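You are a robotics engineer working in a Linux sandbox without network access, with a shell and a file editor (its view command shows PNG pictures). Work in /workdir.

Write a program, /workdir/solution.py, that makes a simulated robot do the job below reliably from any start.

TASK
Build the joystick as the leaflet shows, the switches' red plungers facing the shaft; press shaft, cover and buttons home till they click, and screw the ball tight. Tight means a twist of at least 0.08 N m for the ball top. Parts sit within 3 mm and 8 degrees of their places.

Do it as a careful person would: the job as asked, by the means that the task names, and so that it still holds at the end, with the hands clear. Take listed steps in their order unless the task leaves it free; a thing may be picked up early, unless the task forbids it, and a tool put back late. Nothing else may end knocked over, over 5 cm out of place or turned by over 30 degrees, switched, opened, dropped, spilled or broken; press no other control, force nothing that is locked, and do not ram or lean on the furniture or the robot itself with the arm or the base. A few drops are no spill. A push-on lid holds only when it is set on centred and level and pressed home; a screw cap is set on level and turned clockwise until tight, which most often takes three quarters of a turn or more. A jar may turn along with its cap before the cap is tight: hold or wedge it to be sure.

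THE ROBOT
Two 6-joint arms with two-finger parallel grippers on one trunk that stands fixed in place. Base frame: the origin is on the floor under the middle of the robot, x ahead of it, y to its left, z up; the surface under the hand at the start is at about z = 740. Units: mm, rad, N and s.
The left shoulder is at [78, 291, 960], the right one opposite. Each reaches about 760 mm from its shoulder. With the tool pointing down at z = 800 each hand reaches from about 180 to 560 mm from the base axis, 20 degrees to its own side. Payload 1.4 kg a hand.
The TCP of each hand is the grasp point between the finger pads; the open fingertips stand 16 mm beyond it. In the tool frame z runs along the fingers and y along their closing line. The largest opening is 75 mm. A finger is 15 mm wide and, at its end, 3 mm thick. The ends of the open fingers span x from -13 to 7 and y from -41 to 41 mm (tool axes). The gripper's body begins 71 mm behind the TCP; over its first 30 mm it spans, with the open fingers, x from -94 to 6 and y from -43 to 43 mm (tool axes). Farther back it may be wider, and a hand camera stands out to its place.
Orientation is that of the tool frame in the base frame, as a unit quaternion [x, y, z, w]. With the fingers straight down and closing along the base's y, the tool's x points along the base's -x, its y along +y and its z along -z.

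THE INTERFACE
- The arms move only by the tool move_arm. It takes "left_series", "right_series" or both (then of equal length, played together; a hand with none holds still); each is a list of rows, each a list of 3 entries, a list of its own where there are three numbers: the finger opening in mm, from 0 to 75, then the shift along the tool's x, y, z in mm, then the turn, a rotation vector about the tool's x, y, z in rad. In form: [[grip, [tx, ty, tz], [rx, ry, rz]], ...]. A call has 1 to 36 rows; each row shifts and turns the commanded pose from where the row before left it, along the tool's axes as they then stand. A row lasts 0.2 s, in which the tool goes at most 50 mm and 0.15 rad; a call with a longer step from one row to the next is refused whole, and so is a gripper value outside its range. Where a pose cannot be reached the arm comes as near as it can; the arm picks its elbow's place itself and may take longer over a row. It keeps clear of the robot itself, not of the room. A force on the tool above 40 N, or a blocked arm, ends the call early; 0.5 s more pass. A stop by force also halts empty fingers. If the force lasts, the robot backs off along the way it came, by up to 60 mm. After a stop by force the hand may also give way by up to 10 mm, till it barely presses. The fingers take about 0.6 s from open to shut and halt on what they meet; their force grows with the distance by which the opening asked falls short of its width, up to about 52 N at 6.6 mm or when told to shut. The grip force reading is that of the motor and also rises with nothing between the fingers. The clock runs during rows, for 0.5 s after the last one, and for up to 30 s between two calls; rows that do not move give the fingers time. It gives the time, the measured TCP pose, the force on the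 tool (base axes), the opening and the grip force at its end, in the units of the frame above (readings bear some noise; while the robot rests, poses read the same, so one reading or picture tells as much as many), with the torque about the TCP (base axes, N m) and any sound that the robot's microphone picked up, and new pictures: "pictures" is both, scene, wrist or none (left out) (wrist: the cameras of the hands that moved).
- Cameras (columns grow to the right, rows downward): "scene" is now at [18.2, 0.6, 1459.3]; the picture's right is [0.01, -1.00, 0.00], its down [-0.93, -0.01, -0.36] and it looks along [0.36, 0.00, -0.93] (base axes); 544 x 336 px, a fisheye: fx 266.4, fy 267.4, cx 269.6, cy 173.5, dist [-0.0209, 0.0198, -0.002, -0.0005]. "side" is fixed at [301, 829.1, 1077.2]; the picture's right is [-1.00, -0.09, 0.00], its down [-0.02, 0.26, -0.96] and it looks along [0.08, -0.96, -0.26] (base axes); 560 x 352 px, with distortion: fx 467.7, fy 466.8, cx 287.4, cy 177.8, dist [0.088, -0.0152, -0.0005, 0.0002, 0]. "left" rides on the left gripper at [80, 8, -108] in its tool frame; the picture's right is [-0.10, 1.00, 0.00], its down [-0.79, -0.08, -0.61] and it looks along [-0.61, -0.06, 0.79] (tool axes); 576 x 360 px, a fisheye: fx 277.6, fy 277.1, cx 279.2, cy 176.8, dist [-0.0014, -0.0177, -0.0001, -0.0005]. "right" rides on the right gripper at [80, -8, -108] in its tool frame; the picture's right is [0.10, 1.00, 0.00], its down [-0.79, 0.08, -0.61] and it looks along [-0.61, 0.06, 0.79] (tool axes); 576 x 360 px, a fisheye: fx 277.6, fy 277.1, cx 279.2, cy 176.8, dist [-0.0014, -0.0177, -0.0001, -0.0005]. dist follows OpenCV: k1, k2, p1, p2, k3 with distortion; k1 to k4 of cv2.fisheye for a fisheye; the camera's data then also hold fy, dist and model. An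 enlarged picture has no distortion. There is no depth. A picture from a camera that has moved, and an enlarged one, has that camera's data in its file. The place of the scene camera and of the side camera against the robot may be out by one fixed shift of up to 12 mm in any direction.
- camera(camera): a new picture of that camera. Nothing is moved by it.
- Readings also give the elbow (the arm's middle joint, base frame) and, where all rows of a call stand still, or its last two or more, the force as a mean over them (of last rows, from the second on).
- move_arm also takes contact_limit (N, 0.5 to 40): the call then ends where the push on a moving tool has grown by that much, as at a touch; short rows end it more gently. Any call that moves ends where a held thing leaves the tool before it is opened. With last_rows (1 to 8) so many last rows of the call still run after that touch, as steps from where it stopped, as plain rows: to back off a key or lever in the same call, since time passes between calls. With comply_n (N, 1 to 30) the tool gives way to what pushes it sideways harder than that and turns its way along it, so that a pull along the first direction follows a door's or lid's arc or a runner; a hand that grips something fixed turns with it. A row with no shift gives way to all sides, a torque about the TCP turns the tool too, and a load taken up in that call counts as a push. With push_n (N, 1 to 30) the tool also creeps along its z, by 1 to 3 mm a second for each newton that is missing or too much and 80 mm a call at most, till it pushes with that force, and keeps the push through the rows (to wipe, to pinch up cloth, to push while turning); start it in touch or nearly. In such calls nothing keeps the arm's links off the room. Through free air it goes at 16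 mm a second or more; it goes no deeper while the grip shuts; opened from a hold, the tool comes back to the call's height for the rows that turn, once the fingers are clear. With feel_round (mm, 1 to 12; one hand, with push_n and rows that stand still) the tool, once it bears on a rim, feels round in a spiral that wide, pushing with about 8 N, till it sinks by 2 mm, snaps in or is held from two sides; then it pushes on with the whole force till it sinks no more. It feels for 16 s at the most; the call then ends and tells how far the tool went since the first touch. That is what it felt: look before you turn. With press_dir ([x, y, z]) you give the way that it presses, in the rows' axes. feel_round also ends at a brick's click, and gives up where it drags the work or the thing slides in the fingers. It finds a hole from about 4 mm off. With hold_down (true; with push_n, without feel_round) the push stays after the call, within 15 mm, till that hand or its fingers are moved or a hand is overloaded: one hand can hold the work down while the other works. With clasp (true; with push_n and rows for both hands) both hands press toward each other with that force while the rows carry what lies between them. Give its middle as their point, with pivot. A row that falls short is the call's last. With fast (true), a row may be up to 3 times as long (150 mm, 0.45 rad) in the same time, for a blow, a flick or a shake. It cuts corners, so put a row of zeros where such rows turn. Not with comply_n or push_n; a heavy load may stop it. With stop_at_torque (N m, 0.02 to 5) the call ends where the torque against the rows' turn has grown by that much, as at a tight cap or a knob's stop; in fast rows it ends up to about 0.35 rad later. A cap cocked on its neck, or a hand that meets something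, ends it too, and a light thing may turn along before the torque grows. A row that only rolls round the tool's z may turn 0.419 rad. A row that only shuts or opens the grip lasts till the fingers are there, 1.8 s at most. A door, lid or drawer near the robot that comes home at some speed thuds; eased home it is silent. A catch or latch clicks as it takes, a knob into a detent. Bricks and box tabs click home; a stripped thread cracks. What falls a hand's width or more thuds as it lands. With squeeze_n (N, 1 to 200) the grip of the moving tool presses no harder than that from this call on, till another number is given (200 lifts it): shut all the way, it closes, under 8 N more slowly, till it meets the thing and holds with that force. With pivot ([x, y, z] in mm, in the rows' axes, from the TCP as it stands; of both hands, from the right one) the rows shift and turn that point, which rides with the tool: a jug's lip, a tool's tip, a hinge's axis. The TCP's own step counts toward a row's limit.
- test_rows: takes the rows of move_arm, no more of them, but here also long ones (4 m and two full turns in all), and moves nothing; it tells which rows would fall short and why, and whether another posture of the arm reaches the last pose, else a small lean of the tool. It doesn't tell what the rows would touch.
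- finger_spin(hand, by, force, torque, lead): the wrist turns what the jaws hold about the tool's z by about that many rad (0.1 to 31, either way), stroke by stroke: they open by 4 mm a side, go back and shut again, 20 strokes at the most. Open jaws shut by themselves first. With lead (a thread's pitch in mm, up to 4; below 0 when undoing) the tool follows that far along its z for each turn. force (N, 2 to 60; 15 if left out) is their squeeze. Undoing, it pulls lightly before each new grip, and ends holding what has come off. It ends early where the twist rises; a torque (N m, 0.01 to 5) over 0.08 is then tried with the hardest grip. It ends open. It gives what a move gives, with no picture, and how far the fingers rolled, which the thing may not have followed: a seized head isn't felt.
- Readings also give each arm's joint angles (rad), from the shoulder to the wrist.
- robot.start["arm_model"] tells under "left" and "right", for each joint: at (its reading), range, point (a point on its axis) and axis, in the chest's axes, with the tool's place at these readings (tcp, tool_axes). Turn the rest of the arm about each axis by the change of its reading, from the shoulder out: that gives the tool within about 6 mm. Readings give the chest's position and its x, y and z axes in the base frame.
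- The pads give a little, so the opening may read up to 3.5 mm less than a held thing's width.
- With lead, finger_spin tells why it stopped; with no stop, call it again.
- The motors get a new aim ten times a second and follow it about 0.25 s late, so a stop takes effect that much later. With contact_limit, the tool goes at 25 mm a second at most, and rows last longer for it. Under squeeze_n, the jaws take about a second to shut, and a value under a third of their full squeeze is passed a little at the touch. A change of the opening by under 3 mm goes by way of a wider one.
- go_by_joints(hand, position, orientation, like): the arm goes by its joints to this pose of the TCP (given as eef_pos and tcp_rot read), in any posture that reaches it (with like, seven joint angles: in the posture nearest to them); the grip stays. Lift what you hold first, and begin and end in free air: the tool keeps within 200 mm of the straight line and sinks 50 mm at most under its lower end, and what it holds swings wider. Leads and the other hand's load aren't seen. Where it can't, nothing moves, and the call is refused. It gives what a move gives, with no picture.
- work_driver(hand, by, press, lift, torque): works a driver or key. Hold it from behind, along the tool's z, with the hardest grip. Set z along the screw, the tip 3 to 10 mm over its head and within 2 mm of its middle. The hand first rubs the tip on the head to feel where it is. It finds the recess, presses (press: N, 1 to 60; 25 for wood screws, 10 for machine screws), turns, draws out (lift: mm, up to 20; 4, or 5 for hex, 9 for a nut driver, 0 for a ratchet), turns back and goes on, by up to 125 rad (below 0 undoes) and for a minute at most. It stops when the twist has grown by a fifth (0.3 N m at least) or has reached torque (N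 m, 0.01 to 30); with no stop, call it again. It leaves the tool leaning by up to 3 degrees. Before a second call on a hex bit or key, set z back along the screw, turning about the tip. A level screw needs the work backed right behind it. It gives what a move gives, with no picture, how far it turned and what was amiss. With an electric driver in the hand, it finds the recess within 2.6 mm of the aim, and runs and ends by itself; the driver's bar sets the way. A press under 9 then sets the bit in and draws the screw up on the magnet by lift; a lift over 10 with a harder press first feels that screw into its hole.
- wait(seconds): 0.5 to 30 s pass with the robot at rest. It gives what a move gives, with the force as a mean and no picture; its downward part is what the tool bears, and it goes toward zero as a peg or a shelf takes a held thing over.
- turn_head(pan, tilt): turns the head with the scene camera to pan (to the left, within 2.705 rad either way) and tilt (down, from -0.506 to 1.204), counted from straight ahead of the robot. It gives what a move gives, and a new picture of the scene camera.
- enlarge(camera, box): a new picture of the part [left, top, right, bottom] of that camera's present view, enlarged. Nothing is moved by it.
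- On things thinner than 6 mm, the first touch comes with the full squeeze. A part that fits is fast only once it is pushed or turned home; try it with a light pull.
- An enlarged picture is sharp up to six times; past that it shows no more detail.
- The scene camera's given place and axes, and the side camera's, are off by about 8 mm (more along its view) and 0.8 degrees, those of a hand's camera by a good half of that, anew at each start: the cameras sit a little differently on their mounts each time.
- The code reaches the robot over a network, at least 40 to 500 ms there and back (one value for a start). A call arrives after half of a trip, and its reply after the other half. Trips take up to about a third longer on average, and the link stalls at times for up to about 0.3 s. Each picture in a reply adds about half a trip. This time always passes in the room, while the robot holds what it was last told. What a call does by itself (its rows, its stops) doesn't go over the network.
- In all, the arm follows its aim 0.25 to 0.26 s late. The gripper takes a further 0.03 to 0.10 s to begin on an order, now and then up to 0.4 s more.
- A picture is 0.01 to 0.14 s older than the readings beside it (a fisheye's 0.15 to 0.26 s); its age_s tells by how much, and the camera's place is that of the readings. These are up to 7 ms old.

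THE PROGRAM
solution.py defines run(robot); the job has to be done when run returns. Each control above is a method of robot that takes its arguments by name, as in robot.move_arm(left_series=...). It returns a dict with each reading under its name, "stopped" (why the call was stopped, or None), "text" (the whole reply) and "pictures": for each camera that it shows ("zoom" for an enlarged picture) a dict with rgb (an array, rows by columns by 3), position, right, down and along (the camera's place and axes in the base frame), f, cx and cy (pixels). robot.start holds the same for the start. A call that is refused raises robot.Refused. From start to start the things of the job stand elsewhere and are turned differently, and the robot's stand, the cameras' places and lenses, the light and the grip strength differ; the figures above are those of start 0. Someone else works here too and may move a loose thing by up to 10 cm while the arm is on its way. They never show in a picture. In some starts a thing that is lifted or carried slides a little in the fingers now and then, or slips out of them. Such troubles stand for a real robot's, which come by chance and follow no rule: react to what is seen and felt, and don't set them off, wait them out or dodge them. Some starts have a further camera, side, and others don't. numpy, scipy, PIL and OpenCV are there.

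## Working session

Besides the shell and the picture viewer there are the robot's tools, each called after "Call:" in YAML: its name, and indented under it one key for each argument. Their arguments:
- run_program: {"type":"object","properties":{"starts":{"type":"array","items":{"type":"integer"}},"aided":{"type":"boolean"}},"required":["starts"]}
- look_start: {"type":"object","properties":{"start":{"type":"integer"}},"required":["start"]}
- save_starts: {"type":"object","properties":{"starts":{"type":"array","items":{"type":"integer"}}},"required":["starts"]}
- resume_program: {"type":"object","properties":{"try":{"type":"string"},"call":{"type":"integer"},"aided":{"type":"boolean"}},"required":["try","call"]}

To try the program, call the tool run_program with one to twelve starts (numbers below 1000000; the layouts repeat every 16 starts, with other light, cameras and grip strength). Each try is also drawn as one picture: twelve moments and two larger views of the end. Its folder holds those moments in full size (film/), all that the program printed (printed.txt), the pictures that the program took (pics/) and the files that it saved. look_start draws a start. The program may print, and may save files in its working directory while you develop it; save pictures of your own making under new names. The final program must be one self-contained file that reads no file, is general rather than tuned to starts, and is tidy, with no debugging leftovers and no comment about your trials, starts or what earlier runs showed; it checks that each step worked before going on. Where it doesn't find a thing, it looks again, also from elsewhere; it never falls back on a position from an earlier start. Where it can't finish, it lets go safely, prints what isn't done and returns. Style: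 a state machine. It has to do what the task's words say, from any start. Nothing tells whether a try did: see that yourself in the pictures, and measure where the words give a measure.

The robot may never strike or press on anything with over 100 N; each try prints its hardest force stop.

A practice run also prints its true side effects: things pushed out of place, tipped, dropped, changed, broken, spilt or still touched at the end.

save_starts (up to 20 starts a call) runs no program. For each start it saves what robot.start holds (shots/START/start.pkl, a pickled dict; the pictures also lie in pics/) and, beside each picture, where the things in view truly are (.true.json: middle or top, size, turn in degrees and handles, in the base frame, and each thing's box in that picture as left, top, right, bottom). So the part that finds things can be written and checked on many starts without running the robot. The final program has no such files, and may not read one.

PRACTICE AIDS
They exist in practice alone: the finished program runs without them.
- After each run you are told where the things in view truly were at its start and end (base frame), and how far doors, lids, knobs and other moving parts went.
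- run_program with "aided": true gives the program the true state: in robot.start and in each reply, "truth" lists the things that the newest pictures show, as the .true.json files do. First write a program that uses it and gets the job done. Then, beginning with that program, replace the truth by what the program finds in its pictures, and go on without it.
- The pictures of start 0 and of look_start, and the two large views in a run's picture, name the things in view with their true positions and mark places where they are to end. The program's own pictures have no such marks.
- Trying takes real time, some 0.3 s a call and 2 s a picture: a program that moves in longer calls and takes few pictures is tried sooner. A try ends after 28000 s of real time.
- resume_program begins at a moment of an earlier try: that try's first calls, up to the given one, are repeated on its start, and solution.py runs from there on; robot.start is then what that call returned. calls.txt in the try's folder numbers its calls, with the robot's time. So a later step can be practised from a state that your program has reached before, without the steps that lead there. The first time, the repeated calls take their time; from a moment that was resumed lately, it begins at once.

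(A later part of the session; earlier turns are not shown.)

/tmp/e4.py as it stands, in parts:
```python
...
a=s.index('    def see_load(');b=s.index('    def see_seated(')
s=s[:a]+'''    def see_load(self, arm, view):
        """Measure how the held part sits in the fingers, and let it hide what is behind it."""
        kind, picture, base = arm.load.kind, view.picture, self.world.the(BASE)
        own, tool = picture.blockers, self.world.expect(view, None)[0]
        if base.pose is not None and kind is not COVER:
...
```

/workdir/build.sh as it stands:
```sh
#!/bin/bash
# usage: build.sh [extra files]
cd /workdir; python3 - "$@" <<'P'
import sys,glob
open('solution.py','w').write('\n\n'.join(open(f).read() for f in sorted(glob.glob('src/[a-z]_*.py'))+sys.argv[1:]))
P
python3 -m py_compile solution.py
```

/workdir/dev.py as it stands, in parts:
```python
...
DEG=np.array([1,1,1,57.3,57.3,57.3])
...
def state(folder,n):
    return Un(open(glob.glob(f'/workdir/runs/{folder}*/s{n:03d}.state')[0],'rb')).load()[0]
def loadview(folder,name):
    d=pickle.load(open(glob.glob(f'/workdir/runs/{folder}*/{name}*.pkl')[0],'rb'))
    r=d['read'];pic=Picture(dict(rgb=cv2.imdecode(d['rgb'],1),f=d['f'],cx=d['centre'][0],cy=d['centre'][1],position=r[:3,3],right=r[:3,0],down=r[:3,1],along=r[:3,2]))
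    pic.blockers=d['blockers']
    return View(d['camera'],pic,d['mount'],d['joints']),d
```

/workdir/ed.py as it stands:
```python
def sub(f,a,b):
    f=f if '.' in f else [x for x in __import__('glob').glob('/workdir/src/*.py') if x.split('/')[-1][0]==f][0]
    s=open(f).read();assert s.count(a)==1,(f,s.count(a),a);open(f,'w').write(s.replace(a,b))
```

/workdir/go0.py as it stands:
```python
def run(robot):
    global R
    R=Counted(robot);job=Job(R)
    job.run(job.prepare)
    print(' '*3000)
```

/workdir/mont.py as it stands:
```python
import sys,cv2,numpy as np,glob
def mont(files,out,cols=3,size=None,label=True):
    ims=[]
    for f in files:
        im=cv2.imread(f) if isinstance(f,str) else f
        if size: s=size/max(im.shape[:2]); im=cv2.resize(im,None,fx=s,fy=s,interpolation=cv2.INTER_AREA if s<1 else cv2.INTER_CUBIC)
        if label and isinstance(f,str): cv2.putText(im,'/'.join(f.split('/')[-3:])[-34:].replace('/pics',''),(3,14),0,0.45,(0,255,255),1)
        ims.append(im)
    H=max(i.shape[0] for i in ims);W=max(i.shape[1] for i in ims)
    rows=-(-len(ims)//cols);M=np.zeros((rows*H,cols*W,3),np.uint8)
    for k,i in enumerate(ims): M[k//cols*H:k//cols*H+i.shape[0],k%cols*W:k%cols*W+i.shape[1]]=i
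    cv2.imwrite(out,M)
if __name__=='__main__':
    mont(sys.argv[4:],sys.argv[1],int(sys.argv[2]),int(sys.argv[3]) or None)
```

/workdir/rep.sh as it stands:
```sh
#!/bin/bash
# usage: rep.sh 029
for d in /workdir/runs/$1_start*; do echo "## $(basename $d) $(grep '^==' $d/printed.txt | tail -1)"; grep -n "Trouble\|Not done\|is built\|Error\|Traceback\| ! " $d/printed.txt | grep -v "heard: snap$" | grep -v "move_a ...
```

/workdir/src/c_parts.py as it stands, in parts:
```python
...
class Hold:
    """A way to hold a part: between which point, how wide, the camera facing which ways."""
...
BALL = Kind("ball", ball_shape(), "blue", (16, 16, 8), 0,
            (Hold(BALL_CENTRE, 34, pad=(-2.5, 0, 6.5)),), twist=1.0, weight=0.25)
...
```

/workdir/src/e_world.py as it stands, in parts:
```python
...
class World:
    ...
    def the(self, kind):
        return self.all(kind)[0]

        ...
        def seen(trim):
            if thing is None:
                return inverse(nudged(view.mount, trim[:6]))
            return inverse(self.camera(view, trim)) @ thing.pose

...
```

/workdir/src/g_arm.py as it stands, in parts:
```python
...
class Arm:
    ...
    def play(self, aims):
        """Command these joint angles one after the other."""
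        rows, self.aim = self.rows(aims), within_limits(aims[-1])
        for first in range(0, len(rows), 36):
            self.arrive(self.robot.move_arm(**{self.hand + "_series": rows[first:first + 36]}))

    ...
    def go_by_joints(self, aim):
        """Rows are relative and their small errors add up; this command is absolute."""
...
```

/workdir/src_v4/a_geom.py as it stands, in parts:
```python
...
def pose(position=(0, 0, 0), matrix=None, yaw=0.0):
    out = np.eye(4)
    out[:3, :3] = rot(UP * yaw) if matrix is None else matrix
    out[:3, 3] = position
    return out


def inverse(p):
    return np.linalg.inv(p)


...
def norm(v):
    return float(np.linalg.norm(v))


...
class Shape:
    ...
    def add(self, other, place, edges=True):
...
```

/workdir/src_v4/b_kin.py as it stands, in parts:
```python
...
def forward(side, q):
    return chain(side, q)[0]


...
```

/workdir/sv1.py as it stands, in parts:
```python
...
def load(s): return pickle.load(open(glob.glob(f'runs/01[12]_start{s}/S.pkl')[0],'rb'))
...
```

View /tmp/m.jpg

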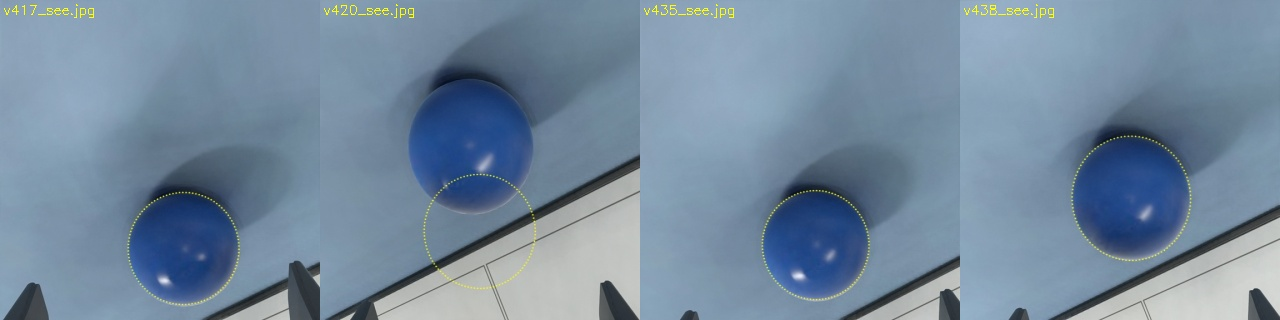

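```bash
cd /workdir; export OMP_NUM_THREADS=1; cat > an10.py <<'E'
from dev import *
job=state('038_start104',414);a=job.arms['left']
for n in (414,417,420,435,438,440):
    v,d=loadview('038_start104',f'v{n}_see')
    T=forward(1,v.joints)
    print(n,v.joints,(inverse(T)@d['read'])[:3,3]-a.mount[:3,3],T[:3,3],d['a'][1:])
for n in (414,417,420,432,435,445):
    j=state('038_start104',n);w=j.world;print(n,w.trims['left'][:6]*DEG,w.trims['left'][6:]*1e3,w.the(BALL).pose[:3,3] if w.the(BALL).pose is not None else None,(j.arms['left'].aim-j.arms['left'].q)*1e3)
E
python3 an10.py; grep -n "'ll top" runs/038_start104/printed.txt | cut -c1-30; sed -n 130,181p src/a_geom.py >/dev/null
```

```text
414 [-0.6   0.81  1.13  1.1   0.01  1.71] [ 0.12 -0.65 -0.19] [441.66 -11.5  870.28] (0.91, 352, array([ 0.48, -0.79,  0.61, -0.12, -0.06, -0.09]))
417 [-0.53  1.24  0.58  0.85 -0.   -0.06] [ 0.4  -0.39 -0.16] [573.15   5.25 811.1 ] (0.92, 107, array([12.98, -2.31,  2.39, -0.01, -0.04,  0.01]))
420 [-0.52  1.05  0.99  0.45 -0.02 -0.07] [ 0.98 -0.16  0.08] [585.93   2.18 814.59] (0.12, 107, array([ 0.53, -2.55,  1.24,  0.02, -0.01, -0.01]))
435 [-0.52  1.2   0.61  0.83  0.   -0.07] [ 0.34  0.02 -0.11] [576.15   6.68 821.02] (0.93, 107, array([10.53, -4.2 ,  1.32, -0.01, -0.01,  0.01]))
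438 [-0.52  1.04  1.01  0.44 -0.01 -0.07] [ 5.1  -0.54  0.  ] [584.78   1.51 817.15] (0.84, 107, array([-9.8 ,  8.12, -1.73,  0.  ,  0.01,  0.  ]))
440 [-0.51  0.98  1.17  0.34 -0.02 -0.07] [ 0.41 -0.12  0.04] [573.23  11.49 806.56] (0.88, 78, array([ 1.99, -1.81,  0.98,  0.02,  0.01, -0.01]))
414 [-0.88  1.06  1.64 -0.04 -0.15 -0.04] [ 60.34  17.23   2.15  93.9  -17.68  13.39  -3.02  -0.65] [571.85  42.37 739.95] [ -4.59 -11.     3.17   0.81   2.92   5.92]
417 [-0.87  1.06  1.64 -0.04 -0.15 -0.04] [ 60.24  17.65   1.23  94.43 -17.83  13.39  -1.43  -2.11] [584.38  40.08 740.41] [  3.08 -29.96  35.05 -25.55  -4.33  -3.29]
420 [-0.87  1.06  1.64 -0.04 -0.15 -0.04] [ 60.24  17.65   1.23  94.43 -17.83  13.39  -1.43  -2.11] [584.38  40.08 740.41] [  2.6  -28.2   28.26 -17.31  -1.7   -4.26]
432 [-0.88  1.07  1.64 -0.04 -0.15 -0.04] [ 60.1   17.83   0.91  94.51 -17.83  13.24  -1.51  -1.88] [571.35  42.05 739.95] [  4.13 -13.04   8.57   3.55   1.88  -6.47]
435 [-0.87  1.08  1.64 -0.03 -0.15 -0.04] [ 60.06  18.36  -0.06  94.99 -17.88  13.1   -0.87  -2.39] [581.6   37.99 740.22] [ -1.04  -3.87  15.07 -12.45  -5.95   5.73]
445 [-0.88  1.08  1.64 -0.04 -0.15 -0.04] [ 60.07  17.81   0.8   94.51 -17.85  13.2   -0.87  -2.86] None [  0.68 -19.9  -11.19  11.38  -1.19   0.52]
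423:   T ('k base', 429, 2, 75
512:   T ('k base', 440, 17, 7
```

```bash
cd /workdir; export OMP_NUM_THREADS=1; cat > an11.py <<'E'
from dev import *
import collections
res=collections.defaultdict(list)
for d in sorted(glob.glob('runs/038_start*')):
    calls={int(l.split()[0]):l.split() for l in open(d+'/calls.txt') if l.split() and l.split()[0].isdigit()}
    job=state(d[5:],0);seen=set()
    for f in sorted(glob.glob(d+'/v*.pkl')):
        n=int(f.split('/v')[1][:3])
        if n in seen or n-1 not in calls: continue
        seen.add(n);x=pickle.load(open(f,'rb'));a=job.arms[x['camera']]
        e=norm((inverse(forward(a.side,x['joints']))@x['read'])[:3,3]-a.mount[:3,3])
        res[calls[n-1][3]].append((e,d[5:],n,round(float(calls[n][1])-float(calls[n-1][1]),1),round(float(calls[n-1][1])-float(calls[n-2][1]),1),x['joints'][2].round(2)))
for k,v in res.items():
    e=np.array([x[0] for x in v]);print(k,len(e),np.percentile(e,[50,75,90,97,99,100]))
    for x in sorted(v)[::-1][:14]: print('  ',round(x[0],1),*x[1:])
E
python3 an11.py
```

```text
move_arm 801 [0.55 0.85 1.22 1.42 1.57 1.93]
   1.9 038_start109 435 0.2 5.1 1.23
   1.9 038_start103 92 0.2 3.6 1.96
   1.8 038_start111 467 0.2 5.3 1.32
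   1.8 038_start111 441 0.2 5.3 1.33
   1.7 038_start111 532 0.3 5.1 1.31
   1.7 038_start111 415 0.2 5.3 1.32
   1.6 038_start104 290 0.2 6.2 1.23
   1.6 038_start111 361 0.3 7.1 1.62
   1.6 038_start109 500 0.2 5.2 1.22
   1.5 038_start102 346 0.3 2.9 1.03
   1.5 038_start156 315 0.2 4.0 1.52
   1.5 038_start109 526 0.2 5.1 1.23
   1.5 038_start104 66 0.2 2.9 0.84
   1.5 038_start111 370 0.4 3.3 1.63
go_by_joints 332 [0.49 0.78 1.11 1.4  1.63 5.13]
   5.1 038_start104 438 0.1 0.9 1.01
   1.8 038_start110 120 0.4 1.2 1.31
   1.7 038_start103 90 0.1 0.9 1.95
   1.6 038_start156 107 0.2 1.0 1.11
   1.6 038_start107 397 0.5 1.2 1.1
   1.5 038_start102 155 0.2 0.9 0.7
   1.4 038_start111 349 0.3 0.9 1.54
   1.4 038_start156 313 0.2 0.9 1.5
   1.4 038_start104 234 0.1 0.9 0.64
   1.4 038_start103 67 0.1 0.9 1.58
   1.4 038_start109 30 0.1 0.9 2.01
   1.4 038_start102 336 0.2 1.0 0.97
   1.4 038_start110 479 0.5 1.0 1.03
   1.3 038_start104 118 0.2 0.8 1.71
enlarge 11 [0.88 1.   1.04 1.1  1.12 1.13]
   1.1 038_start111 402 4.1 0.2 1.21
   1.0 038_start110 586 4.3 0.4 1.4
   1.0 038_start156 477 4.1 0.2 0.78
   1.0 038_start109 396 3.9 0.2 1.1
   0.9 038_start104 473 5.4 0.1 0.93
   0.9 038_start172 483 5.1 0.1 0.77
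   0.8 038_start102 389 6.2 0.2 0.64
   0.7 038_start140 461 5.1 0.0 0.8
   0.4 038_start107 491 7.1 0.4 0.79
   0.4 038_start105 458 4.0 0.2 1.03
   0.3 038_start106 361 6.0 0.4 0.72
```

```bash
cd /workdir; python3 - <<'E'
from ed import sub
sub('g','''        try:
            self.go_by_joints(self.aim)
        except self.robot.Refused:
            self.play([self.aim] * 2)
''','''        with suppress(self.robot.Refused):
            self.go_by_joints(self.aim)
        self.play([self.aim])
''')
sub('a','import math\n','import math\nfrom contextlib import suppress\n')
E
./build.sh hooks.py go0.py
```

```text
(no output)
```

Call:
run_program:
  starts: [113,114,115,116,117,118,119,120,121,122,123,128]
  aided: true

```text
start 113: the program ran to its end; ended at 1244 s after 764 calls; force stops 0; side effects: none; picture: runs/040_start113/film.png
truly, at the start (base frame, mm): joystick base middle [365.0, 106.0, 756.0], turned 95.0 degrees; micro switch middle [481.0, 120.0, 745.0], turned -99.0 degrees; micro switch middle [277.0, -183.0, 745.0], turned 161.0 degrees; micro switch middle [224.0, 42.0, 745.0], turned 11.0 degrees; micro switch middle [421.0, -18.0, 745.0], turned -95.0 degrees; actuator ring middle [358.0, -162.0, 746.0], turned -29.0 degrees; dust sleeve middle [475.0, -62.0, 756.0], turned -105.0 degrees; steel shaft middle [367.0, -1.0, 791.0], turned -94.0 degrees; joystick cover middle [499.0, 247.0, 764.0], turned -6.0 degrees; fire button middle [234.0, 172.0, 754.0], turned 147.0 degrees; fire button middle [247.0, 238.0, 754.0], turned -52.0 degrees; ball top middle [292.0, 5.0, 757.0], turned 34.0 degrees; parts holder middle [365.0, -28.0, 748.0], turned -94.0 degrees; address label middle [463.0, 435.0, 815.0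], turned -90.0 degrees; label feeder middle [507.0, 435.0, 777.0], turned -90.0 degrees; leaflet middle [710.0, 114.0, 873.0], turned -99.0 degrees
truly, at the end (base frame, mm): joystick base middle [366.0, 108.0, 756.0], turned 92.0 degrees; micro switch middle [373.0, 105.0, 769.0], turned -88.0 degrees; micro switch middle [327.0, 109.0, 769.0], turned 91.0 degrees; micro switch middle [348.0, 85.0, 769.0], turned -178.0 degrees; micro switch middle [352.0, 130.0, 769.0], turned 1.0 degrees; actuator ring middle [350.0, 107.0, 770.0], turned 93.0 degrees; dust sleeve middle [350.0, 107.0, 817.0], turned -89.0 degrees; steel shaft middle [350.0, 107.0, 797.0], turned -177.0 degrees; joystick cover middle [366.0, 108.0, 777.0], turned 91.0 degrees; fire button middle [411.0, 87.0, 783.0], turned 58.0 degrees; fire button middle [410.0, 131.0, 783.0], turned -36.0 degrees; ball top middle [350.0, 107.0, 851.0], turned 80.0 degrees; brown mailer right inner wall middle [324.0, 556.0, 741.0], turned to 0.0 degrees (shut 90.0, open 0.0); address label middle [463.0, 435.0, 815.0], turned -90.0 degrees; brown mailer right wall top middle [324.0, 585.0, 741.0], turned to 0.0 degrees (shut 90.0, open 0.0); brown mailer right front ear middle [247.0, 623.0, 741.0], turned to -0.0 degrees (shut 90.0, open 0.0)
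truly, parts that move: brown mailer right inner wall turns from 90 (shut) to 0 (open) degrees: 0 at the start, 0 to 0 on the way, 0 at the end; brown mailer right wall top turns from 90 (shut) to 0 (open) degrees: 0 at the start, 0 to 0 on the way, 0 at the end; brown mailer right front ear turns from 90 (shut) to 0 (open) degrees: -0 at the start, -0 to -0 on the way, -0 at the end

start 114: the program ran to its end; ended at 1103 s after 615 calls; force stops 0; side effects: none; picture: runs/040_start114/film.png
truly, at the start (base frame, mm): joystick base middle [479.0, -220.0, 756.0], turned 90.0 degrees; micro switch middle [362.0, -40.0, 745.0], turned -104.0 degrees; micro switch middle [223.0, -58.0, 745.0], turned -155.0 degrees; micro switch middle [351.0, 87.0, 745.0], turned 84.0 degrees; micro switch middle [330.0, 202.0, 745.0], turned 92.0 degrees; actuator ring middle [310.0, -114.0, 746.0], turned 132.0 degrees; dust sleeve middle [290.0, -39.0, 756.0], turned 152.0 degrees; steel shaft middle [436.0, -68.0, 791.0], turned -104.0 degrees; joystick cover middle [461.0, 221.0, 764.0], turned -107.0 degrees; fire button middle [547.0, 27.0, 754.0], turned 169.0 degrees; fire button middle [397.0, 69.0, 754.0], turned -102.0 degrees; ball top middle [459.0, 95.0, 757.0], turned -162.0 degrees; address label middle [463.0, 435.0, 815.0], turned -90.0 degrees; brown mailer right inner wall middle [324.0, 556.0, 741.0], turned to 0.0 degrees (shut 90.0, open 0.0); brown mailer right wall top middle [324.0, 585.0, 741.0], turned to 0.0 degrees (shut 90.0, open 0.0); label feeder middle [507.0, 435.0, 777.0], turned -90.0 degrees
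truly, at the end (base frame, mm): joystick base middle [472.0, -221.0, 756.0], turned 75.0 degrees; micro switch middle [477.0, -226.0, 769.0], turned -105.0 degrees; micro switch middle [448.0, -239.0, 769.0], turned 165.0 degrees; micro switch middle [465.0, -196.0, 769.0], turned -15.0 degrees; micro switch middle [435.0, -209.0, 769.0], turned 75.0 degrees; actuator ring middle [456.0, -218.0, 770.0], turned 87.0 degrees; dust sleeve middle [456.0, -217.0, 817.0], turned 106.0 degrees; steel shaft middle [457.0, -217.0, 797.0], turned -103.0 degrees; joystick cover middle [472.0, -221.0, 777.0], turned 76.0 degrees; fire button middle [509.0, -254.0, 783.0], turned 140.0 degrees; fire button middle [520.0, -211.0, 783.0], turned -163.0 degrees; ball top middle [457.0, -217.0, 851.0], turned -177.0 degrees; brown mailer right inner wall middle [324.0, 556.0, 741.0], turned to 0.0 degrees (shut 90.0, open 0.0); address label middle [463.0, 435.0, 815.0], turned -90.0 degrees; brown mailer right wall top middle [324.0, 585.0, 741.0], turned to 0.0 degrees (shut 90.0, open 0.0); brown mailer right front ear middle [247.0, 623.0, 741.0], turned to -0.0 degrees (shut 90.0, open 0.0)
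truly, parts that move: brown mailer right inner wall turns from 90 (shut) to 0 (open) degrees: 0 at the start, 0 to 0 on the way, 0 at the end; brown mailer right wall top turns from 90 (shut) to 0 (open) degrees: 0 at the start, 0 to 0 on the way, 0 at the end; brown mailer right front ear turns from 90 (shut) to 0 (open) degrees: -0 at the start, -0 to -0 on the way, -0 at the end

start 115: the program ran to its end; ended at 1285 s after 691 calls; force stops 0; side effects: none; picture: runs/040_start115/film.png
truly, at the start (base frame, mm): joystick base middle [459.0, 32.0, 756.0], turned -81.0 degrees; micro switch middle [375.0, -60.0, 745.0], turned 85.0 degrees; micro switch middle [618.0, -111.0, 745.0], turned -78.0 degrees; micro switch middle [454.0, -98.0, 745.0], turned -8.0 degrees; micro switch middle [650.0, 65.0, 745.0], turned 89.0 degrees; actuator ring middle [341.0, 228.0, 746.0], turned 111.0 degrees; dust sleeve middle [357.0, -165.0, 756.0], turned -116.0 degrees; steel shaft middle [524.0, -140.0, 791.0], turned -57.0 degrees; joystick cover middle [454.0, 223.0, 764.0], turned 12.0 degrees; fire button middle [311.0, -103.0, 754.0], turned 35.0 degrees; fire button middle [306.0, 86.0, 754.0], turned 74.0 degrees; ball top middle [601.0, -3.0, 757.0], turned -149.0 degrees; parts holder middle [539.0, -162.0, 748.0], turned -57.0 degrees; address label middle [563.0, 385.0, 815.0], turned -90.0 degrees; label feeder middle [607.0, 385.0, 777.0], turned -90.0 degrees
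truly, at the end (base frame, mm): joystick base middle [462.0, 40.0, 756.0], turned -89.0 degrees; micro switch middle [455.0, 43.0, 769.0], turned 91.0 degrees; micro switch middle [501.0, 38.0, 769.0], turned -89.0 degrees; micro switch middle [475.0, 18.0, 769.0], turned -179.0 degrees; micro switch middle [480.0, 63.0, 769.0], turned 1.0 degrees; actuator ring middle [478.0, 40.0, 770.0], turned -173.0 degrees; dust sleeve middle [478.0, 41.0, 817.0], turned -114.0 degrees; steel shaft middle [478.0, 40.0, 797.0], turned -88.0 degrees; joystick cover middle [462.0, 40.0, 777.0], turned -88.0 degrees; fire button middle [418.0, 61.0, 783.0], turned -99.0 degrees; fire button middle [419.0, 17.0, 783.0], turned -29.0 degrees; ball top middle [478.0, 40.0, 851.0], turned -166.0 degrees; brown mailer right front ear middle [347.0, 573.0, 741.0], turned to -0.0 degrees (shut 90.0, open 0.0); brown mailer right inner wall middle [424.0, 506.0, 741.0], turned to 0.0 degrees (shut 90.0, open 0.0); brown mailer right wall top middle [424.0, 535.0, 741.0], turned to 0.0 degrees (shut 90.0, open 0.0); brown mailer right outer wall middle [424.0, 565.0, 741.0], turned to -0.0 degrees (shut 90.0, open 0.0)
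truly, parts that move: brown mailer right front ear turns from 90 (shut) to 0 (open) degrees: -0 at the start, -0 to -0 on the way, -0 at the end; brown mailer right inner wall turns from 90 (shut) to 0 (open) degrees: 0 at the start, 0 to 0 on the way, 0 at the end; brown mailer right wall top turns from 90 (shut) to 0 (open) degrees: 0 at the start, 0 to 0 on the way, 0 at the end; brown mailer right outer wall turns from 90 (shut) to 0 (open) degrees: -0 at the start, -0 to -0 on the way, -0 at the end

start 116: the program ran to its end; ended at 1238 s after 651 calls; force stops 0; side effects: none; picture: runs/040_start116/film.png
truly, at the start (base frame, mm): joystick base middle [486.0, -50.0, 756.0], turned 88.0 degrees; micro switch middle [383.0, -155.0, 745.0], turned 88.0 degrees; micro switch middle [283.0, -279.0, 745.0], turned 158.0 degrees; micro switch middle [546.0, 59.0, 745.0], turned 8.0 degrees; micro switch middle [301.0, -136.0, 745.0], turned 167.0 degrees; actuator ring middle [348.0, 2.0, 746.0], turned -52.0 degrees; dust sleeve middle [428.0, -226.0, 756.0], turned 88.0 degrees; steel shaft middle [505.0, -171.0, 791.0], turned -102.0 degrees; joystick cover middle [452.0, 144.0, 764.0], turned -87.0 degrees; fire button middle [367.0, -60.0, 754.0], turned -123.0 degrees; fire button middle [353.0, 191.0, 754.0], turned -94.0 degrees; ball top middle [291.0, 90.0, 757.0], turned 48.0 degrees; parts holder middle [499.0, -198.0, 748.0], turned -102.0 degrees; address label middle [513.0, 335.0, 815.0], turned -90.0 degrees; label feeder middle [557.0, 335.0, 777.0], turned -90.0 degrees
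truly, at the end (base frame, mm): joystick base middle [483.0, -47.0, 756.0], turned 87.0 degrees; micro switch middle [471.0, -24.0, 769.0], turned -3.0 degrees; micro switch middle [444.0, -42.0, 769.0], turned 86.0 degrees; micro switch middle [462.0, -69.0, 769.0], turned 177.0 degrees; micro switch middle [489.0, -51.0, 769.0], turned -93.0 degrees; actuator ring middle [466.0, -47.0, 770.0], turned 35.0 degrees; dust sleeve middle [466.0, -46.0, 817.0], turned -153.0 degrees; steel shaft middle [467.0, -46.0, 797.0], turned -91.0 degrees; joystick cover middle [483.0, -47.0, 777.0], turned 87.0 degrees; fire button middle [528.0, -28.0, 783.0], turned -140.0 degrees; fire button middle [525.0, -72.0, 783.0], turned -141.0 degrees; ball top middle [467.0, -46.0, 851.0], turned 46.0 degrees; brown mailer right front ear middle [297.0, 523.0, 741.0], turned to -0.0 degrees (shut 90.0, open 0.0); brown mailer right inner wall middle [374.0, 456.0, 741.0], turned to 0.0 degrees (shut 90.0, open 0.0); brown mailer right wall top middle [374.0, 485.0, 741.0], turned to 0.0 degrees (shut 90.0, open 0.0); brown mailer right outer wall middle [374.0, 515.0, 741.0], turned to -0.0 degrees (shut 90.0, open 0.0)
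truly, parts that move: brown mailer right front ear turns from 90 (shut) to 0 (open) degrees: -0 at the start, -0 to -0 on the way, -0 at the end; brown mailer right inner wall turns from 90 (shut) to 0 (open) degrees: 0 at the start, 0 to 0 on the way, 0 at the end; brown mailer right wall top turns from 90 (shut) to 0 (open) degrees: 0 at the start, 0 to 0 on the way, 0 at the end; brown mailer right outer wall turns from 90 (shut) to 0 (open) degrees: -0 at the start, -0 to -0 on the way, -0 at the end

start 117: the program ran to its end; ended at 1093 s after 667 calls; force stops 0; side effects: none; picture: runs/040_start117/film.png
truly, at the start (base frame, mm): joystick base middle [354.0, -82.0, 756.0], turned -90.0 degrees; micro switch middle [242.0, -109.0, 745.0], turned -54.0 degrees; micro switch middle [488.0, -127.0, 745.0], turned -92.0 degrees; micro switch middle [479.0, -50.0, 745.0], turned 124.0 degrees; micro switch middle [245.0, -307.0, 745.0], turned -126.0 degrees; actuator ring middle [238.0, -224.0, 746.0], turned 55.0 degrees; dust sleeve middle [321.0, -314.0, 756.0], turned 18.0 degrees; steel shaft middle [432.0, -186.0, 791.0], turned -87.0 degrees; joystick cover middle [434.0, 70.0, 764.0], turned -123.0 degrees; fire button middle [301.0, 63.0, 754.0], turned -62.0 degrees; fire button middle [245.0, 46.0, 754.0], turned -40.0 degrees; ball top middle [366.0, -212.0, 757.0], turned -29.0 degrees; parts holder middle [434.0, -213.0, 748.0], turned -87.0 degrees; address label middle [463.0, 285.0, 815.0], turned -90.0 degrees; label feeder middle [507.0, 285.0, 777.0], turned -90.0 degrees; brown mailer right inner wall middle [324.0, 406.0, 741.0], turned to 0.0 degrees (shut 90.0, open 0.0)
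truly, at the end (base frame, mm): joystick base middle [354.0, -82.0, 756.0], turned -90.0 degrees; micro switch middle [348.0, -80.0, 769.0], turned 90.0 degrees; micro switch middle [488.0, -127.0, 745.0], turned -92.0 degrees; micro switch middle [295.0, -182.0, 745.0], turned 29.0 degrees; micro switch middle [245.0, -307.0, 745.0], turned -126.0 degrees; actuator ring middle [238.0, -224.0, 746.0], turned 55.0 degrees; dust sleeve middle [321.0, -314.0, 756.0], turned 18.0 degrees; steel shaft middle [432.0, -186.0, 791.0], turned -87.0 degrees; joystick cover middle [434.0, 70.0, 764.0], turned -123.0 degrees; fire button middle [301.0, 63.0, 754.0], turned -62.0 degrees; fire button middle [245.0, 46.0, 754.0], turned -40.0 degrees; ball top middle [366.0, -212.0, 757.0], turned -29.0 degrees; brown mailer right front ear middle [247.0, 473.0, 741.0], turned to -0.0 degrees (shut 90.0, open 0.0); brown mailer right wall top middle [324.0, 435.0, 741.0], turned to 0.0 degrees (shut 90.0, open 0.0); brown mailer right inner wall middle [324.0, 406.0, 741.0], turned to 0.0 degrees (shut 90.0, open 0.0); brown mailer right outer wall middle [324.0, 465.0, 741.0], turned to -0.0 degrees (shut 90.0, open 0.0)
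truly, parts that move: brown mailer right inner wall turns from 90 (shut) to 0 (open) degrees: 0 at the start, 0 to 0 on the way, 0 at the end; brown mailer right front ear turns from 90 (shut) to 0 (open) degrees: -0 at the start, -0 to -0 on the way, -0 at the end; brown mailer right wall top turns from 90 (shut) to 0 (open) degrees: 0 at the start, 0 to 0 on the way, 0 at the end; brown mailer right outer wall turns from 90 (shut) to 0 (open) degrees: -0 at the start, -0 to -0 on the way, -0 at the end

start 118: the program ran to its end; ended at 1206 s after 652 calls; force stops 0; side effects: none; picture: runs/040_start118/film.png
truly, at the start (base frame, mm): joystick base middle [431.0, -20.0, 756.0], turned -90.0 degrees; micro switch middle [289.0, -136.0, 745.0], turned 0.0 degrees; micro switch middle [447.0, -103.0, 745.0], turned -115.0 degrees; micro switch middle [278.0, -26.0, 745.0], turned 73.0 degrees; micro switch middle [323.0, -247.0, 745.0], turned 172.0 degrees; actuator ring middle [354.0, -188.0, 746.0], turned -7.0 degrees; dust sleeve middle [567.0, -278.0, 756.0], turned 57.0 degrees; steel shaft middle [554.0, -156.0, 791.0], turned -77.0 degrees; joystick cover middle [517.0, 131.0, 764.0], turned -1.0 degrees; fire button middle [370.0, 105.0, 754.0], turned 106.0 degrees; fire button middle [274.0, 149.0, 754.0], turned 106.0 degrees; ball top middle [565.0, -30.0, 757.0], turned -20.0 degrees; address label middle [513.0, 335.0, 815.0], turned -90.0 degrees; label feeder middle [557.0, 335.0, 777.0], turned -90.0 degrees; parts holder middle [560.0, -182.0, 748.0], turned -77.0 degrees; brown mailer right inner wall middle [374.0, 456.0, 741.0], turned to 0.0 degrees (shut 90.0, open 0.0)
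truly, at the end (base frame, mm): joystick base middle [434.0, -6.0, 756.0], turned -86.0 degrees; micro switch middle [427.0, -3.0, 769.0], turned 94.0 degrees; micro switch middle [473.0, -6.0, 769.0], turned -86.0 degrees; micro switch middle [451.0, 18.0, 769.0], turned 4.0 degrees; micro switch middle [448.0, -28.0, 769.0], turned -176.0 degrees; actuator ring middle [450.0, -5.0, 770.0], turned -79.0 degrees; dust sleeve middle [450.0, -5.0, 817.0], turned 107.0 degrees; steel shaft middle [450.0, -5.0, 797.0], turned 95.0 degrees; joystick cover middle [434.0, -6.0, 777.0], turned -86.0 degrees; fire button middle [389.0, 13.0, 783.0], turned 65.0 degrees; fire button middle [392.0, -31.0, 783.0], turned -9.0 degrees; ball top middle [450.0, -5.0, 851.0], turned 14.0 degrees; brown mailer right front ear middle [297.0, 523.0, 741.0], turned to -0.0 degrees (shut 90.0, open 0.0); brown mailer right inner wall middle [374.0, 456.0, 741.0], turned to 0.0 degrees (shut 90.0, open 0.0); brown mailer right wall top middle [374.0, 485.0, 741.0], turned to 0.0 degrees (shut 90.0, open 0.0); brown mailer right outer wall middle [374.0, 515.0, 741.0], turned to -0.0 degrees (shut 90.0, open 0.0)
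truly, parts that move: brown mailer right inner wall turns from 90 (shut) to 0 (open) degrees: 0 at the start, 0 to 0 on the way, 0 at the end; brown mailer right front ear turns from 90 (shut) to 0 (open) degrees: -0 at the start, -0 to -0 on the way, -0 at the end; brown mailer right wall top turns from 90 (shut) to 0 (open) degrees: 0 at the start, 0 to 0 on the way, 0 at the end; brown mailer right outer wall turns from 90 (shut) to 0 (open) degrees: -0 at the start, -0 to -0 on the way, -0 at the end

start 119: the program ran to its end; ended at 1255 s after 667 calls; force stops 0; side effects: none; picture: runs/040_start119/film.png
truly, at the start (base frame, mm): joystick base middle [454.0, 35.0, 756.0], turned -92.0 degrees; micro switch middle [583.0, -10.0, 745.0], turned -131.0 degrees; micro switch middle [325.0, -8.0, 745.0], turned -25.0 degrees; micro switch middle [467.0, -217.0, 745.0], turned -125.0 degrees; micro switch middle [373.0, -181.0, 745.0], turned 24.0 degrees; actuator ring middle [380.0, 177.0, 746.0], turned -121.0 degrees; dust sleeve middle [342.0, -67.0, 756.0], turned -47.0 degrees; steel shaft middle [548.0, -89.0, 791.0], turned -121.0 degrees; joystick cover middle [502.0, 220.0, 764.0], turned -34.0 degrees; fire button middle [303.0, 126.0, 754.0], turned 140.0 degrees; fire button middle [342.0, 243.0, 754.0], turned -61.0 degrees; ball top middle [629.0, -163.0, 757.0], turned -177.0 degrees; parts holder middle [535.0, -112.0, 748.0], turned -121.0 degrees; address label middle [563.0, 385.0, 815.0], turned -90.0 degrees; label feeder middle [607.0, 385.0, 777.0], turned -90.0 degrees
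truly, at the end (base frame, mm): joystick base middle [455.0, 44.0, 756.0], turned -97.0 degrees; micro switch middle [477.0, 64.0, 769.0], turned -7.0 degrees; micro switch middle [449.0, 48.0, 769.0], turned 82.0 degrees; micro switch middle [465.0, 20.0, 769.0], turned 173.0 degrees; micro switch middle [493.0, 37.0, 769.0], turned -97.0 degrees; actuator ring middle [471.0, 42.0, 770.0], turned 143.0 degrees; dust sleeve middle [471.0, 42.0, 817.0], turned -71.0 degrees; steel shaft middle [471.0, 42.0, 797.0], turned -98.0 degrees; joystick cover middle [455.0, 44.0, 777.0], turned -97.0 degrees; fire button middle [414.0, 71.0, 783.0], turned 137.0 degrees; fire button middle [409.0, 28.0, 783.0], turned -154.0 degrees; ball top middle [471.0, 42.0, 851.0], turned -120.0 degrees; brown mailer right front ear middle [347.0, 573.0, 741.0], turned to -0.0 degrees (shut 90.0, open 0.0); brown mailer right inner wall middle [424.0, 506.0, 741.0], turned to 0.0 degrees (shut 90.0, open 0.0); brown mailer right wall top middle [424.0, 535.0, 741.0], turned to 0.0 degrees (shut 90.0, open 0.0); brown mailer right outer wall middle [424.0, 565.0, 741.0], turned to -0.0 degrees (shut 90.0, open 0.0)
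truly, parts that move: brown mailer right front ear turns from 90 (shut) to 0 (open) degrees: -0 at the start, -0 to -0 on the way, -0 at the end; brown mailer right inner wall turns from 90 (shut) to 0 (open) degrees: 0 at the start, 0 to 0 on the way, 0 at the end; brown mailer right wall top turns from 90 (shut) to 0 (open) degrees: 0 at the start, 0 to 0 on the way, 0 at the end; brown mailer right outer wall turns from 90 (shut) to 0 (open) degrees: -0 at the start, -0 to -0 on the way, -0 at the end

start 120: the program ran to its end; ended at 1206 s after 651 calls; force stops 0; side effects: none; picture: runs/040_start120/film.png
truly, at the start (base frame, mm): joystick base middle [429.0, 2.0, 756.0], turned -85.0 degrees; micro switch middle [326.0, 1.0, 745.0], turned 117.0 degrees; micro switch middle [291.0, -123.0, 745.0], turned -107.0 degrees; micro switch middle [293.0, -184.0, 745.0], turned -25.0 degrees; micro switch middle [562.0, -68.0, 745.0], turned -127.0 degrees; actuator ring middle [579.0, -238.0, 746.0], turned -102.0 degrees; dust sleeve middle [298.0, 79.0, 756.0], turned -128.0 degrees; steel shaft middle [485.0, -167.0, 791.0], turned -74.0 degrees; joystick cover middle [471.0, 155.0, 764.0], turned 19.0 degrees; fire button middle [361.0, -124.0, 754.0], turned -71.0 degrees; fire button middle [336.0, 186.0, 754.0], turned -76.0 degrees; ball top middle [583.0, 20.0, 757.0], turned 131.0 degrees; parts holder middle [492.0, -193.0, 748.0], turned -74.0 degrees; address label middle [513.0, 335.0, 815.0], turned -90.0 degrees
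truly, at the end (base frame, mm): joystick base middle [430.0, 7.0, 756.0], turned -87.0 degrees; micro switch middle [468.0, 6.0, 769.0], turned -87.0 degrees; micro switch middle [444.0, -15.0, 769.0], turned -177.0 degrees; micro switch middle [423.0, 9.0, 769.0], turned 93.0 degrees; micro switch middle [447.0, 30.0, 769.0], turned 3.0 degrees; actuator ring middle [445.0, 8.0, 770.0], turned -81.0 degrees; dust sleeve middle [445.0, 8.0, 817.0], turned -18.0 degrees; steel shaft middle [446.0, 8.0, 797.0], turned -87.0 degrees; joystick cover middle [430.0, 7.0, 777.0], turned -87.0 degrees; fire button middle [384.0, 26.0, 783.0], turned -155.0 degrees; fire button middle [387.0, -18.0, 783.0], turned -40.0 degrees; ball top middle [446.0, 8.0, 851.0], turned 152.0 degrees; brown mailer right front ear middle [297.0, 523.0, 741.0], turned to -0.0 degrees (shut 90.0, open 0.0); brown mailer right inner wall middle [374.0, 456.0, 741.0], turned to 0.0 degrees (shut 90.0, open 0.0); brown mailer right wall top middle [374.0, 485.0, 741.0], turned to 0.0 degrees (shut 90.0, open 0.0); brown mailer right outer wall middle [374.0, 515.0, 741.0], turned to -0.0 degrees (shut 90.0, open 0.0)
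truly, parts that move: brown mailer right front ear turns from 90 (shut) to 0 (open) degrees: -0 at the start, -0 to -0 on the way, -0 at the end; brown mailer right inner wall turns from 90 (shut) to 0 (open) degrees: 0 at the start, 0 to 0 on the way, 0 at the end; brown mailer right wall top turns from 90 (shut) to 0 (open) degrees: 0 at the start, 0 to 0 on the way, 0 at the end; brown mailer right outer wall turns from 90 (shut) to 0 (open) degrees: -0 at the start, -0 to -0 on the way, -0 at the end

start 121: the program ran to its end; ended at 1249 s after 714 calls; force stops 0; side effects: none; picture: runs/040_start121/film.png
truly, at the start (base frame, mm): joystick base middle [451.0, 96.0, 756.0], turned -90.0 degrees; micro switch middle [307.0, -82.0, 745.0], turned 2.0 degrees; micro switch middle [550.0, 40.0, 745.0], turned -106.0 degrees; micro switch middle [241.0, -130.0, 745.0], turned 62.0 degrees; micro switch middle [272.0, 136.0, 745.0], turned 49.0 degrees; actuator ring middle [503.0, -89.0, 746.0], turned 137.0 degrees; dust sleeve middle [369.0, -13.0, 756.0], turned -8.0 degrees; steel shaft middle [440.0, -10.0, 791.0], turned -89.0 degrees; joystick cover middle [432.0, 249.0, 764.0], turned 117.0 degrees; fire button middle [308.0, 215.0, 754.0], turned -9.0 degrees; fire button middle [344.0, 138.0, 754.0], turned -30.0 degrees; ball top middle [246.0, -31.0, 757.0], turned 107.0 degrees; parts holder middle [441.0, -37.0, 748.0], turned -89.0 degrees; address label middle [463.0, 435.0, 815.0], turned -90.0 degrees; label feeder middle [507.0, 435.0, 777.0], turned -90.0 degrees
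truly, at the end (base frame, mm): joystick base middle [453.0, 104.0, 756.0], turned -97.0 degrees; micro switch middle [475.0, 124.0, 769.0], turned -7.0 degrees; micro switch middle [463.0, 79.0, 769.0], turned 173.0 degrees; micro switch middle [492.0, 96.0, 769.0], turned -97.0 degrees; micro switch middle [447.0, 108.0, 769.0], turned 84.0 degrees; actuator ring middle [469.0, 102.0, 770.0], turned 146.0 degrees; dust sleeve middle [469.0, 102.0, 817.0], turned -74.0 degrees; steel shaft middle [469.0, 102.0, 797.0], turned 81.0 degrees; joystick cover middle [453.0, 104.0, 777.0], turned -97.0 degrees; fire button middle [407.0, 88.0, 783.0], turned -30.0 degrees; fire button middle [412.0, 131.0, 783.0], turned -51.0 degrees; ball top middle [469.0, 102.0, 851.0], turned 87.0 degrees; address label middle [463.0, 435.0, 815.0], turned -90.0 degrees; brown mailer right inner wall middle [324.0, 556.0, 741.0], turned to 0.0 degrees (shut 90.0, open 0.0); brown mailer right wall top middle [324.0, 585.0, 741.0], turned to 0.0 degrees (shut 90.0, open 0.0); brown mailer right front ear middle [247.0, 623.0, 741.0], turned to -0.0 degrees (shut 90.0, open 0.0)
truly, parts that move: brown mailer right inner wall turns from 90 (shut) to 0 (open) degrees: 0 at the start, 0 to 0 on the way, 0 at the end; brown mailer right wall top turns from 90 (shut) to 0 (open) degrees: 0 at the start, 0 to 0 on the way, 0 at the end; brown mailer right front ear turns from 90 (shut) to 0 (open) degrees: -0 at the start, -0 to -0 on the way, -0 at the end

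start 122: the program ran to its end; ended at 1208 s after 602 calls; force stops 0; side effects: none; picture: runs/040_start122/film.png
truly, at the start (base frame, mm): joystick base middle [481.0, 80.0, 756.0], turned -90.0 degrees; micro switch middle [344.0, -93.0, 745.0], turned 88.0 degrees; micro switch middle [386.0, 43.0, 745.0], turned -81.0 degrees; micro switch middle [378.0, 220.0, 745.0], turned -89.0 degrees; micro switch middle [330.0, 76.0, 745.0], turned 56.0 degrees; actuator ring middle [557.0, -25.0, 746.0], turned 46.0 degrees; dust sleeve middle [307.0, -13.0, 756.0], turned -13.0 degrees; steel shaft middle [490.0, -20.0, 791.0], turned -120.0 degrees; joystick cover middle [597.0, 275.0, 764.0], turned -161.0 degrees; fire button middle [484.0, 271.0, 754.0], turned -141.0 degrees; fire button middle [601.0, 74.0, 754.0], turned -130.0 degrees; ball top middle [387.0, -13.0, 757.0], turned 5.0 degrees; parts holder middle [477.0, -43.0, 748.0], turned -120.0 degrees; address label middle [563.0, 435.0, 815.0], turned -90.0 degrees; brown mailer right inner wall middle [424.0, 556.0, 741.0], turned to 0.0 degrees (shut 90.0, open 0.0); label feeder middle [607.0, 435.0, 777.0], turned -90.0 degrees
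truly, at the end (base frame, mm): joystick base middle [481.0, 85.0, 756.0], turned -92.0 degrees; micro switch middle [501.0, 107.0, 769.0], turned -2.0 degrees; micro switch middle [520.0, 80.0, 769.0], turned -92.0 degrees; micro switch middle [493.0, 62.0, 769.0], turned 178.0 degrees; micro switch middle [474.0, 88.0, 769.0], turned 89.0 degrees; actuator ring middle [497.0, 84.0, 770.0], turned 58.0 degrees; dust sleeve middle [497.0, 84.0, 817.0], turned -92.0 degrees; steel shaft middle [497.0, 84.0, 797.0], turned -93.0 degrees; joystick cover middle [481.0, 85.0, 777.0], turned -92.0 degrees; fire button middle [436.0, 64.0, 783.0], turned 111.0 degrees; fire button middle [438.0, 108.0, 783.0], turned -118.0 degrees; ball top middle [497.0, 84.0, 851.0], turned 47.0 degrees; brown mailer right front ear middle [347.0, 623.0, 741.0], turned to -0.0 degrees (shut 90.0, open 0.0); brown mailer right inner wall middle [424.0, 556.0, 741.0], turned to 0.0 degrees (shut 90.0, open 0.0); brown mailer right wall top middle [424.0, 585.0, 741.0], turned to 0.0 degrees (shut 90.0, open 0.0); brown mailer right outer wall middle [424.0, 615.0, 741.0], turned to -0.0 degrees (shut 90.0, open 0.0)
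truly, parts that move: brown mailer right inner wall turns from 90 (shut) to 0 (open) degrees: 0 at the start, 0 to 0 on the way, 0 at the end; brown mailer right front ear turns from 90 (shut) to 0 (open) degrees: -0 at the start, -0 to -0 on the way, -0 at the end; brown mailer right wall top turns from 90 (shut) to 0 (open) degrees: 0 at the start, 0 to 0 on the way, 0 at the end; brown mailer right outer wall turns from 90 (shut) to 0 (open) degrees: -0 at the start, -0 to -0 on the way, -0 at the end

start 123: the program ran to its end; ended at 1370 s after 757 calls; force stops 0; side effects: none; picture: runs/040_start123/film.png
truly, at the start (base frame, mm): joystick base middle [516.0, 20.0, 756.0], turned -93.0 degrees; micro switch middle [370.0, -37.0, 745.0], turned -141.0 degrees; micro switch middle [388.0, 50.0, 745.0], turned 163.0 degrees; micro switch middle [574.0, -122.0, 745.0], turned 102.0 degrees; micro switch middle [297.0, 173.0, 745.0], turned 110.0 degrees; actuator ring middle [410.0, -136.0, 746.0], turned -15.0 degrees; dust sleeve middle [325.0, -157.0, 756.0], turned 30.0 degrees; steel shaft middle [479.0, -109.0, 791.0], turned -97.0 degrees; joystick cover middle [424.0, 240.0, 764.0], turned 108.0 degrees; fire button middle [502.0, 139.0, 754.0], turned 117.0 degrees; fire button middle [267.0, 273.0, 754.0], turned 68.0 degrees; ball top middle [578.0, -179.0, 757.0], turned -163.0 degrees; parts holder middle [476.0, -136.0, 748.0], turned -97.0 degrees; address label middle [513.0, 385.0, 815.0], turned -90.0 degrees; label feeder middle [557.0, 385.0, 777.0], turned -90.0 degrees
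truly, at the end (base frame, mm): joystick base middle [518.0, 22.0, 756.0], turned -97.0 degrees; micro switch middle [528.0, -2.0, 769.0], turned 173.0 degrees; micro switch middle [556.0, 14.0, 769.0], turned -97.0 degrees; micro switch middle [539.0, 42.0, 769.0], turned -7.0 degrees; micro switch middle [511.0, 26.0, 769.0], turned 83.0 degrees; actuator ring middle [534.0, 20.0, 770.0], turned -8.0 degrees; dust sleeve middle [534.0, 20.0, 817.0], turned 53.0 degrees; steel shaft middle [534.0, 20.0, 797.0], turned -98.0 degrees; joystick cover middle [518.0, 22.0, 777.0], turned -97.0 degrees; fire button middle [477.0, 49.0, 783.0], turned 95.0 degrees; fire button middle [472.0, 5.0, 783.0], turned -59.0 degrees; ball top middle [534.0, 20.0, 851.0], turned -125.0 degrees; brown mailer right front ear middle [297.0, 573.0, 741.0], turned to -0.0 degrees (shut 90.0, open 0.0); brown mailer right inner wall middle [374.0, 506.0, 741.0], turned to 0.0 degrees (shut 90.0, open 0.0); brown mailer right wall top middle [374.0, 535.0, 741.0], turned to 0.0 degrees (shut 90.0, open 0.0); brown mailer right outer wall middle [374.0, 565.0, 741.0], turned to -0.0 degrees (shut 90.0, open 0.0)
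truly, parts that move: brown mailer right front ear turns from 90 (shut) to 0 (open) degrees: -0 at the start, -0 to -0 on the way, -0 at the end; brown mailer right inner wall turns from 90 (shut) to 0 (open) degrees: 0 at the start, 0 to 0 on the way, 0 at the end; brown mailer right wall top turns from 90 (shut) to 0 (open) degrees: 0 at the start, 0 to 0 on the way, 0 at the end; brown mailer right outer wall turns from 90 (shut) to 0 (open) degrees: -0 at the start, -0 to -0 on the way, -0 at the end

start 128: the program ran to its end; ended at 1468 s after 750 calls; force stops 0; side effects: none; picture: runs/040_start128/film.png
truly, at the start (base frame, mm): joystick base middle [356.0, 22.0, 756.0], turned -113.0 degrees; micro switch middle [246.0, -57.0, 745.0], turned 68.0 degrees; micro switch middle [225.0, -131.0, 745.0], turned 61.0 degrees; micro switch middle [499.0, 88.0, 745.0], turned 84.0 degrees; micro switch middle [212.0, 12.0, 745.0], turned -93.0 degrees; actuator ring middle [476.0, -26.0, 746.0], turned -29.0 degrees; dust sleeve middle [334.0, -97.0, 756.0], turned -6.0 degrees; steel shaft middle [411.0, -92.0, 791.0], turned -89.0 degrees; joystick cover middle [430.0, 205.0, 764.0], turned 142.0 degrees; fire button middle [231.0, 74.0, 754.0], turned -118.0 degrees; fire button middle [248.0, 221.0, 754.0], turned -172.0 degrees; ball top middle [296.0, -184.0, 757.0], turned 57.0 degrees; parts holder middle [412.0, -119.0, 748.0], turned -89.0 degrees; address label middle [463.0, 385.0, 815.0], turned -90.0 degrees; label feeder middle [507.0, 385.0, 777.0], turned -90.0 degrees; leaflet middle [657.0, 70.0, 873.0], turned -96.0 degrees
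truly, at the end (base frame, mm): joystick base middle [355.0, 17.0, 756.0], turned -125.0 degrees; micro switch middle [351.0, 23.0, 769.0], turned 55.0 degrees; micro switch middle [386.0, -8.0, 769.0], turned -125.0 degrees; micro switch middle [353.0, -10.0, 769.0], turned 145.0 degrees; micro switch middle [383.0, 25.0, 769.0], turned -35.0 degrees; actuator ring middle [368.0, 8.0, 770.0], turned 146.0 degrees; dust sleeve middle [368.0, 7.0, 817.0], turned 80.0 degrees; steel shaft middle [368.0, 8.0, 797.0], turned -34.0 degrees; joystick cover middle [355.0, 17.0, 777.0], turned -125.0 degrees; fire button middle [332.0, 60.0, 783.0], turned -107.0 degrees; fire button middle [306.0, 24.0, 783.0], turned 169.0 degrees; ball top middle [368.0, 8.0, 851.0], turned 8.0 degrees; brown mailer right inner wall middle [324.0, 506.0, 741.0], turned to 0.0 degrees (shut 90.0, open 0.0); brown mailer right wall top middle [324.0, 535.0, 741.0], turned to 0.0 degrees (shut 90.0, open 0.0); brown mailer right front ear middle [247.0, 573.0, 741.0], turned to -0.0 degrees (shut 90.0, open 0.0); brown mailer right outer wall middle [324.0, 565.0, 741.0], turned to -0.0 degrees (shut 90.0, open 0.0)
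truly, parts that move: brown mailer right inner wall turns from 90 (shut) to 0 (open) degrees: 0 at the start, 0 to 0 on the way, 0 at the end; brown mailer right wall top turns from 90 (shut) to 0 (open) degrees: 0 at the start, 0 to 0 on the way, 0 at the end; brown mailer right front ear turns from 90 (shut) to 0 (open) degrees: -0 at the start, -0 to -0 on the way, -0 at the end; brown mailer right outer wall turns from 90 (shut) to 0 (open) degrees: -0 at the start, -0 to -0 on the way, -0 at the end
```

```bash
cd /workdir; ./rep.sh 040 14; grep -n -A45 "plan switch 2" runs/040_start117/printed.txt | cut -c1-150 | head -70
```

```text
## 040_start113 == finish call 760 clock 1234 real 2064
216:Trouble in fetch: the cover is not where it was
442:The joystick is built.
## 040_start114 == finish call 612 clock 1094 real 1921
431:The joystick is built.
## 040_start115 == finish call 688 clock 1275 real 2178
457:The joystick is built.
## 040_start116 == finish call 648 clock 1228 real 2093
434:The joystick is built.
## 040_start117 == finish call 661 clock 1084 real 2049
24:   ! 55 move_arm stopped in row 10 (right hand): the held thing left the tool; the commanded pose is now the measured one
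25:Trouble in align: stopped in row 10 (right hand): the held thing left the tool; the commanded pose is now the measured one
122:Trouble in insert: the switch 1 does not go in
234:Trouble in insert: the switch 1 does not go in
328:Trouble in insert: the switch 1 does not go in
423:Trouble in insert: the switch 1 does not go in
525:Trouble in insert: the switch 1 does not go in
626:Trouble in insert: the switch 1 does not go in
632:Not done: switch 1, switch 2, switch 3, switch 4, shaft, ring, cover, button 1, button 2, sleeve, ball
## 040_start118 == finish call 649 clock 1196 real 2076
227:Trouble in fetch: the ring is not where it was
487:The joystick is built.
## 040_start119 == finish call 664 clock 1246 real 2094
425:Trouble in start_thread: a pose is out of reach
484:The joystick is built.
## 040_start120 == finish call 648 clock 1197 real 2056
381:Trouble in fetch: the ball stands otherwise than was planned for
455:The joystick is built.
## 040_start121 == finish call 711 clock 1240 real 2154
46:Trouble in fetch: the switch is not where it was
445:The joystick is built.
## 040_start122 == finish call 599 clock 1198 real 2055
232:   ! 241 move_arm stopped in row 10 (left hand): the held thing left the tool; the commanded pose is now the measured one
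233:Trouble in peer: stopped in row 10 (left hand): the held thing left the tool; the commanded pose is now the measured one
445:The joystick is built.
## 040_start123 == finish call 754 clock 1356 real 2268
500:The joystick is built.
## 040_start128 == finish call 747 clock 1457 real 2356
80:Trouble in fetch: the switch is not where it was
448:The joystick is built.
```

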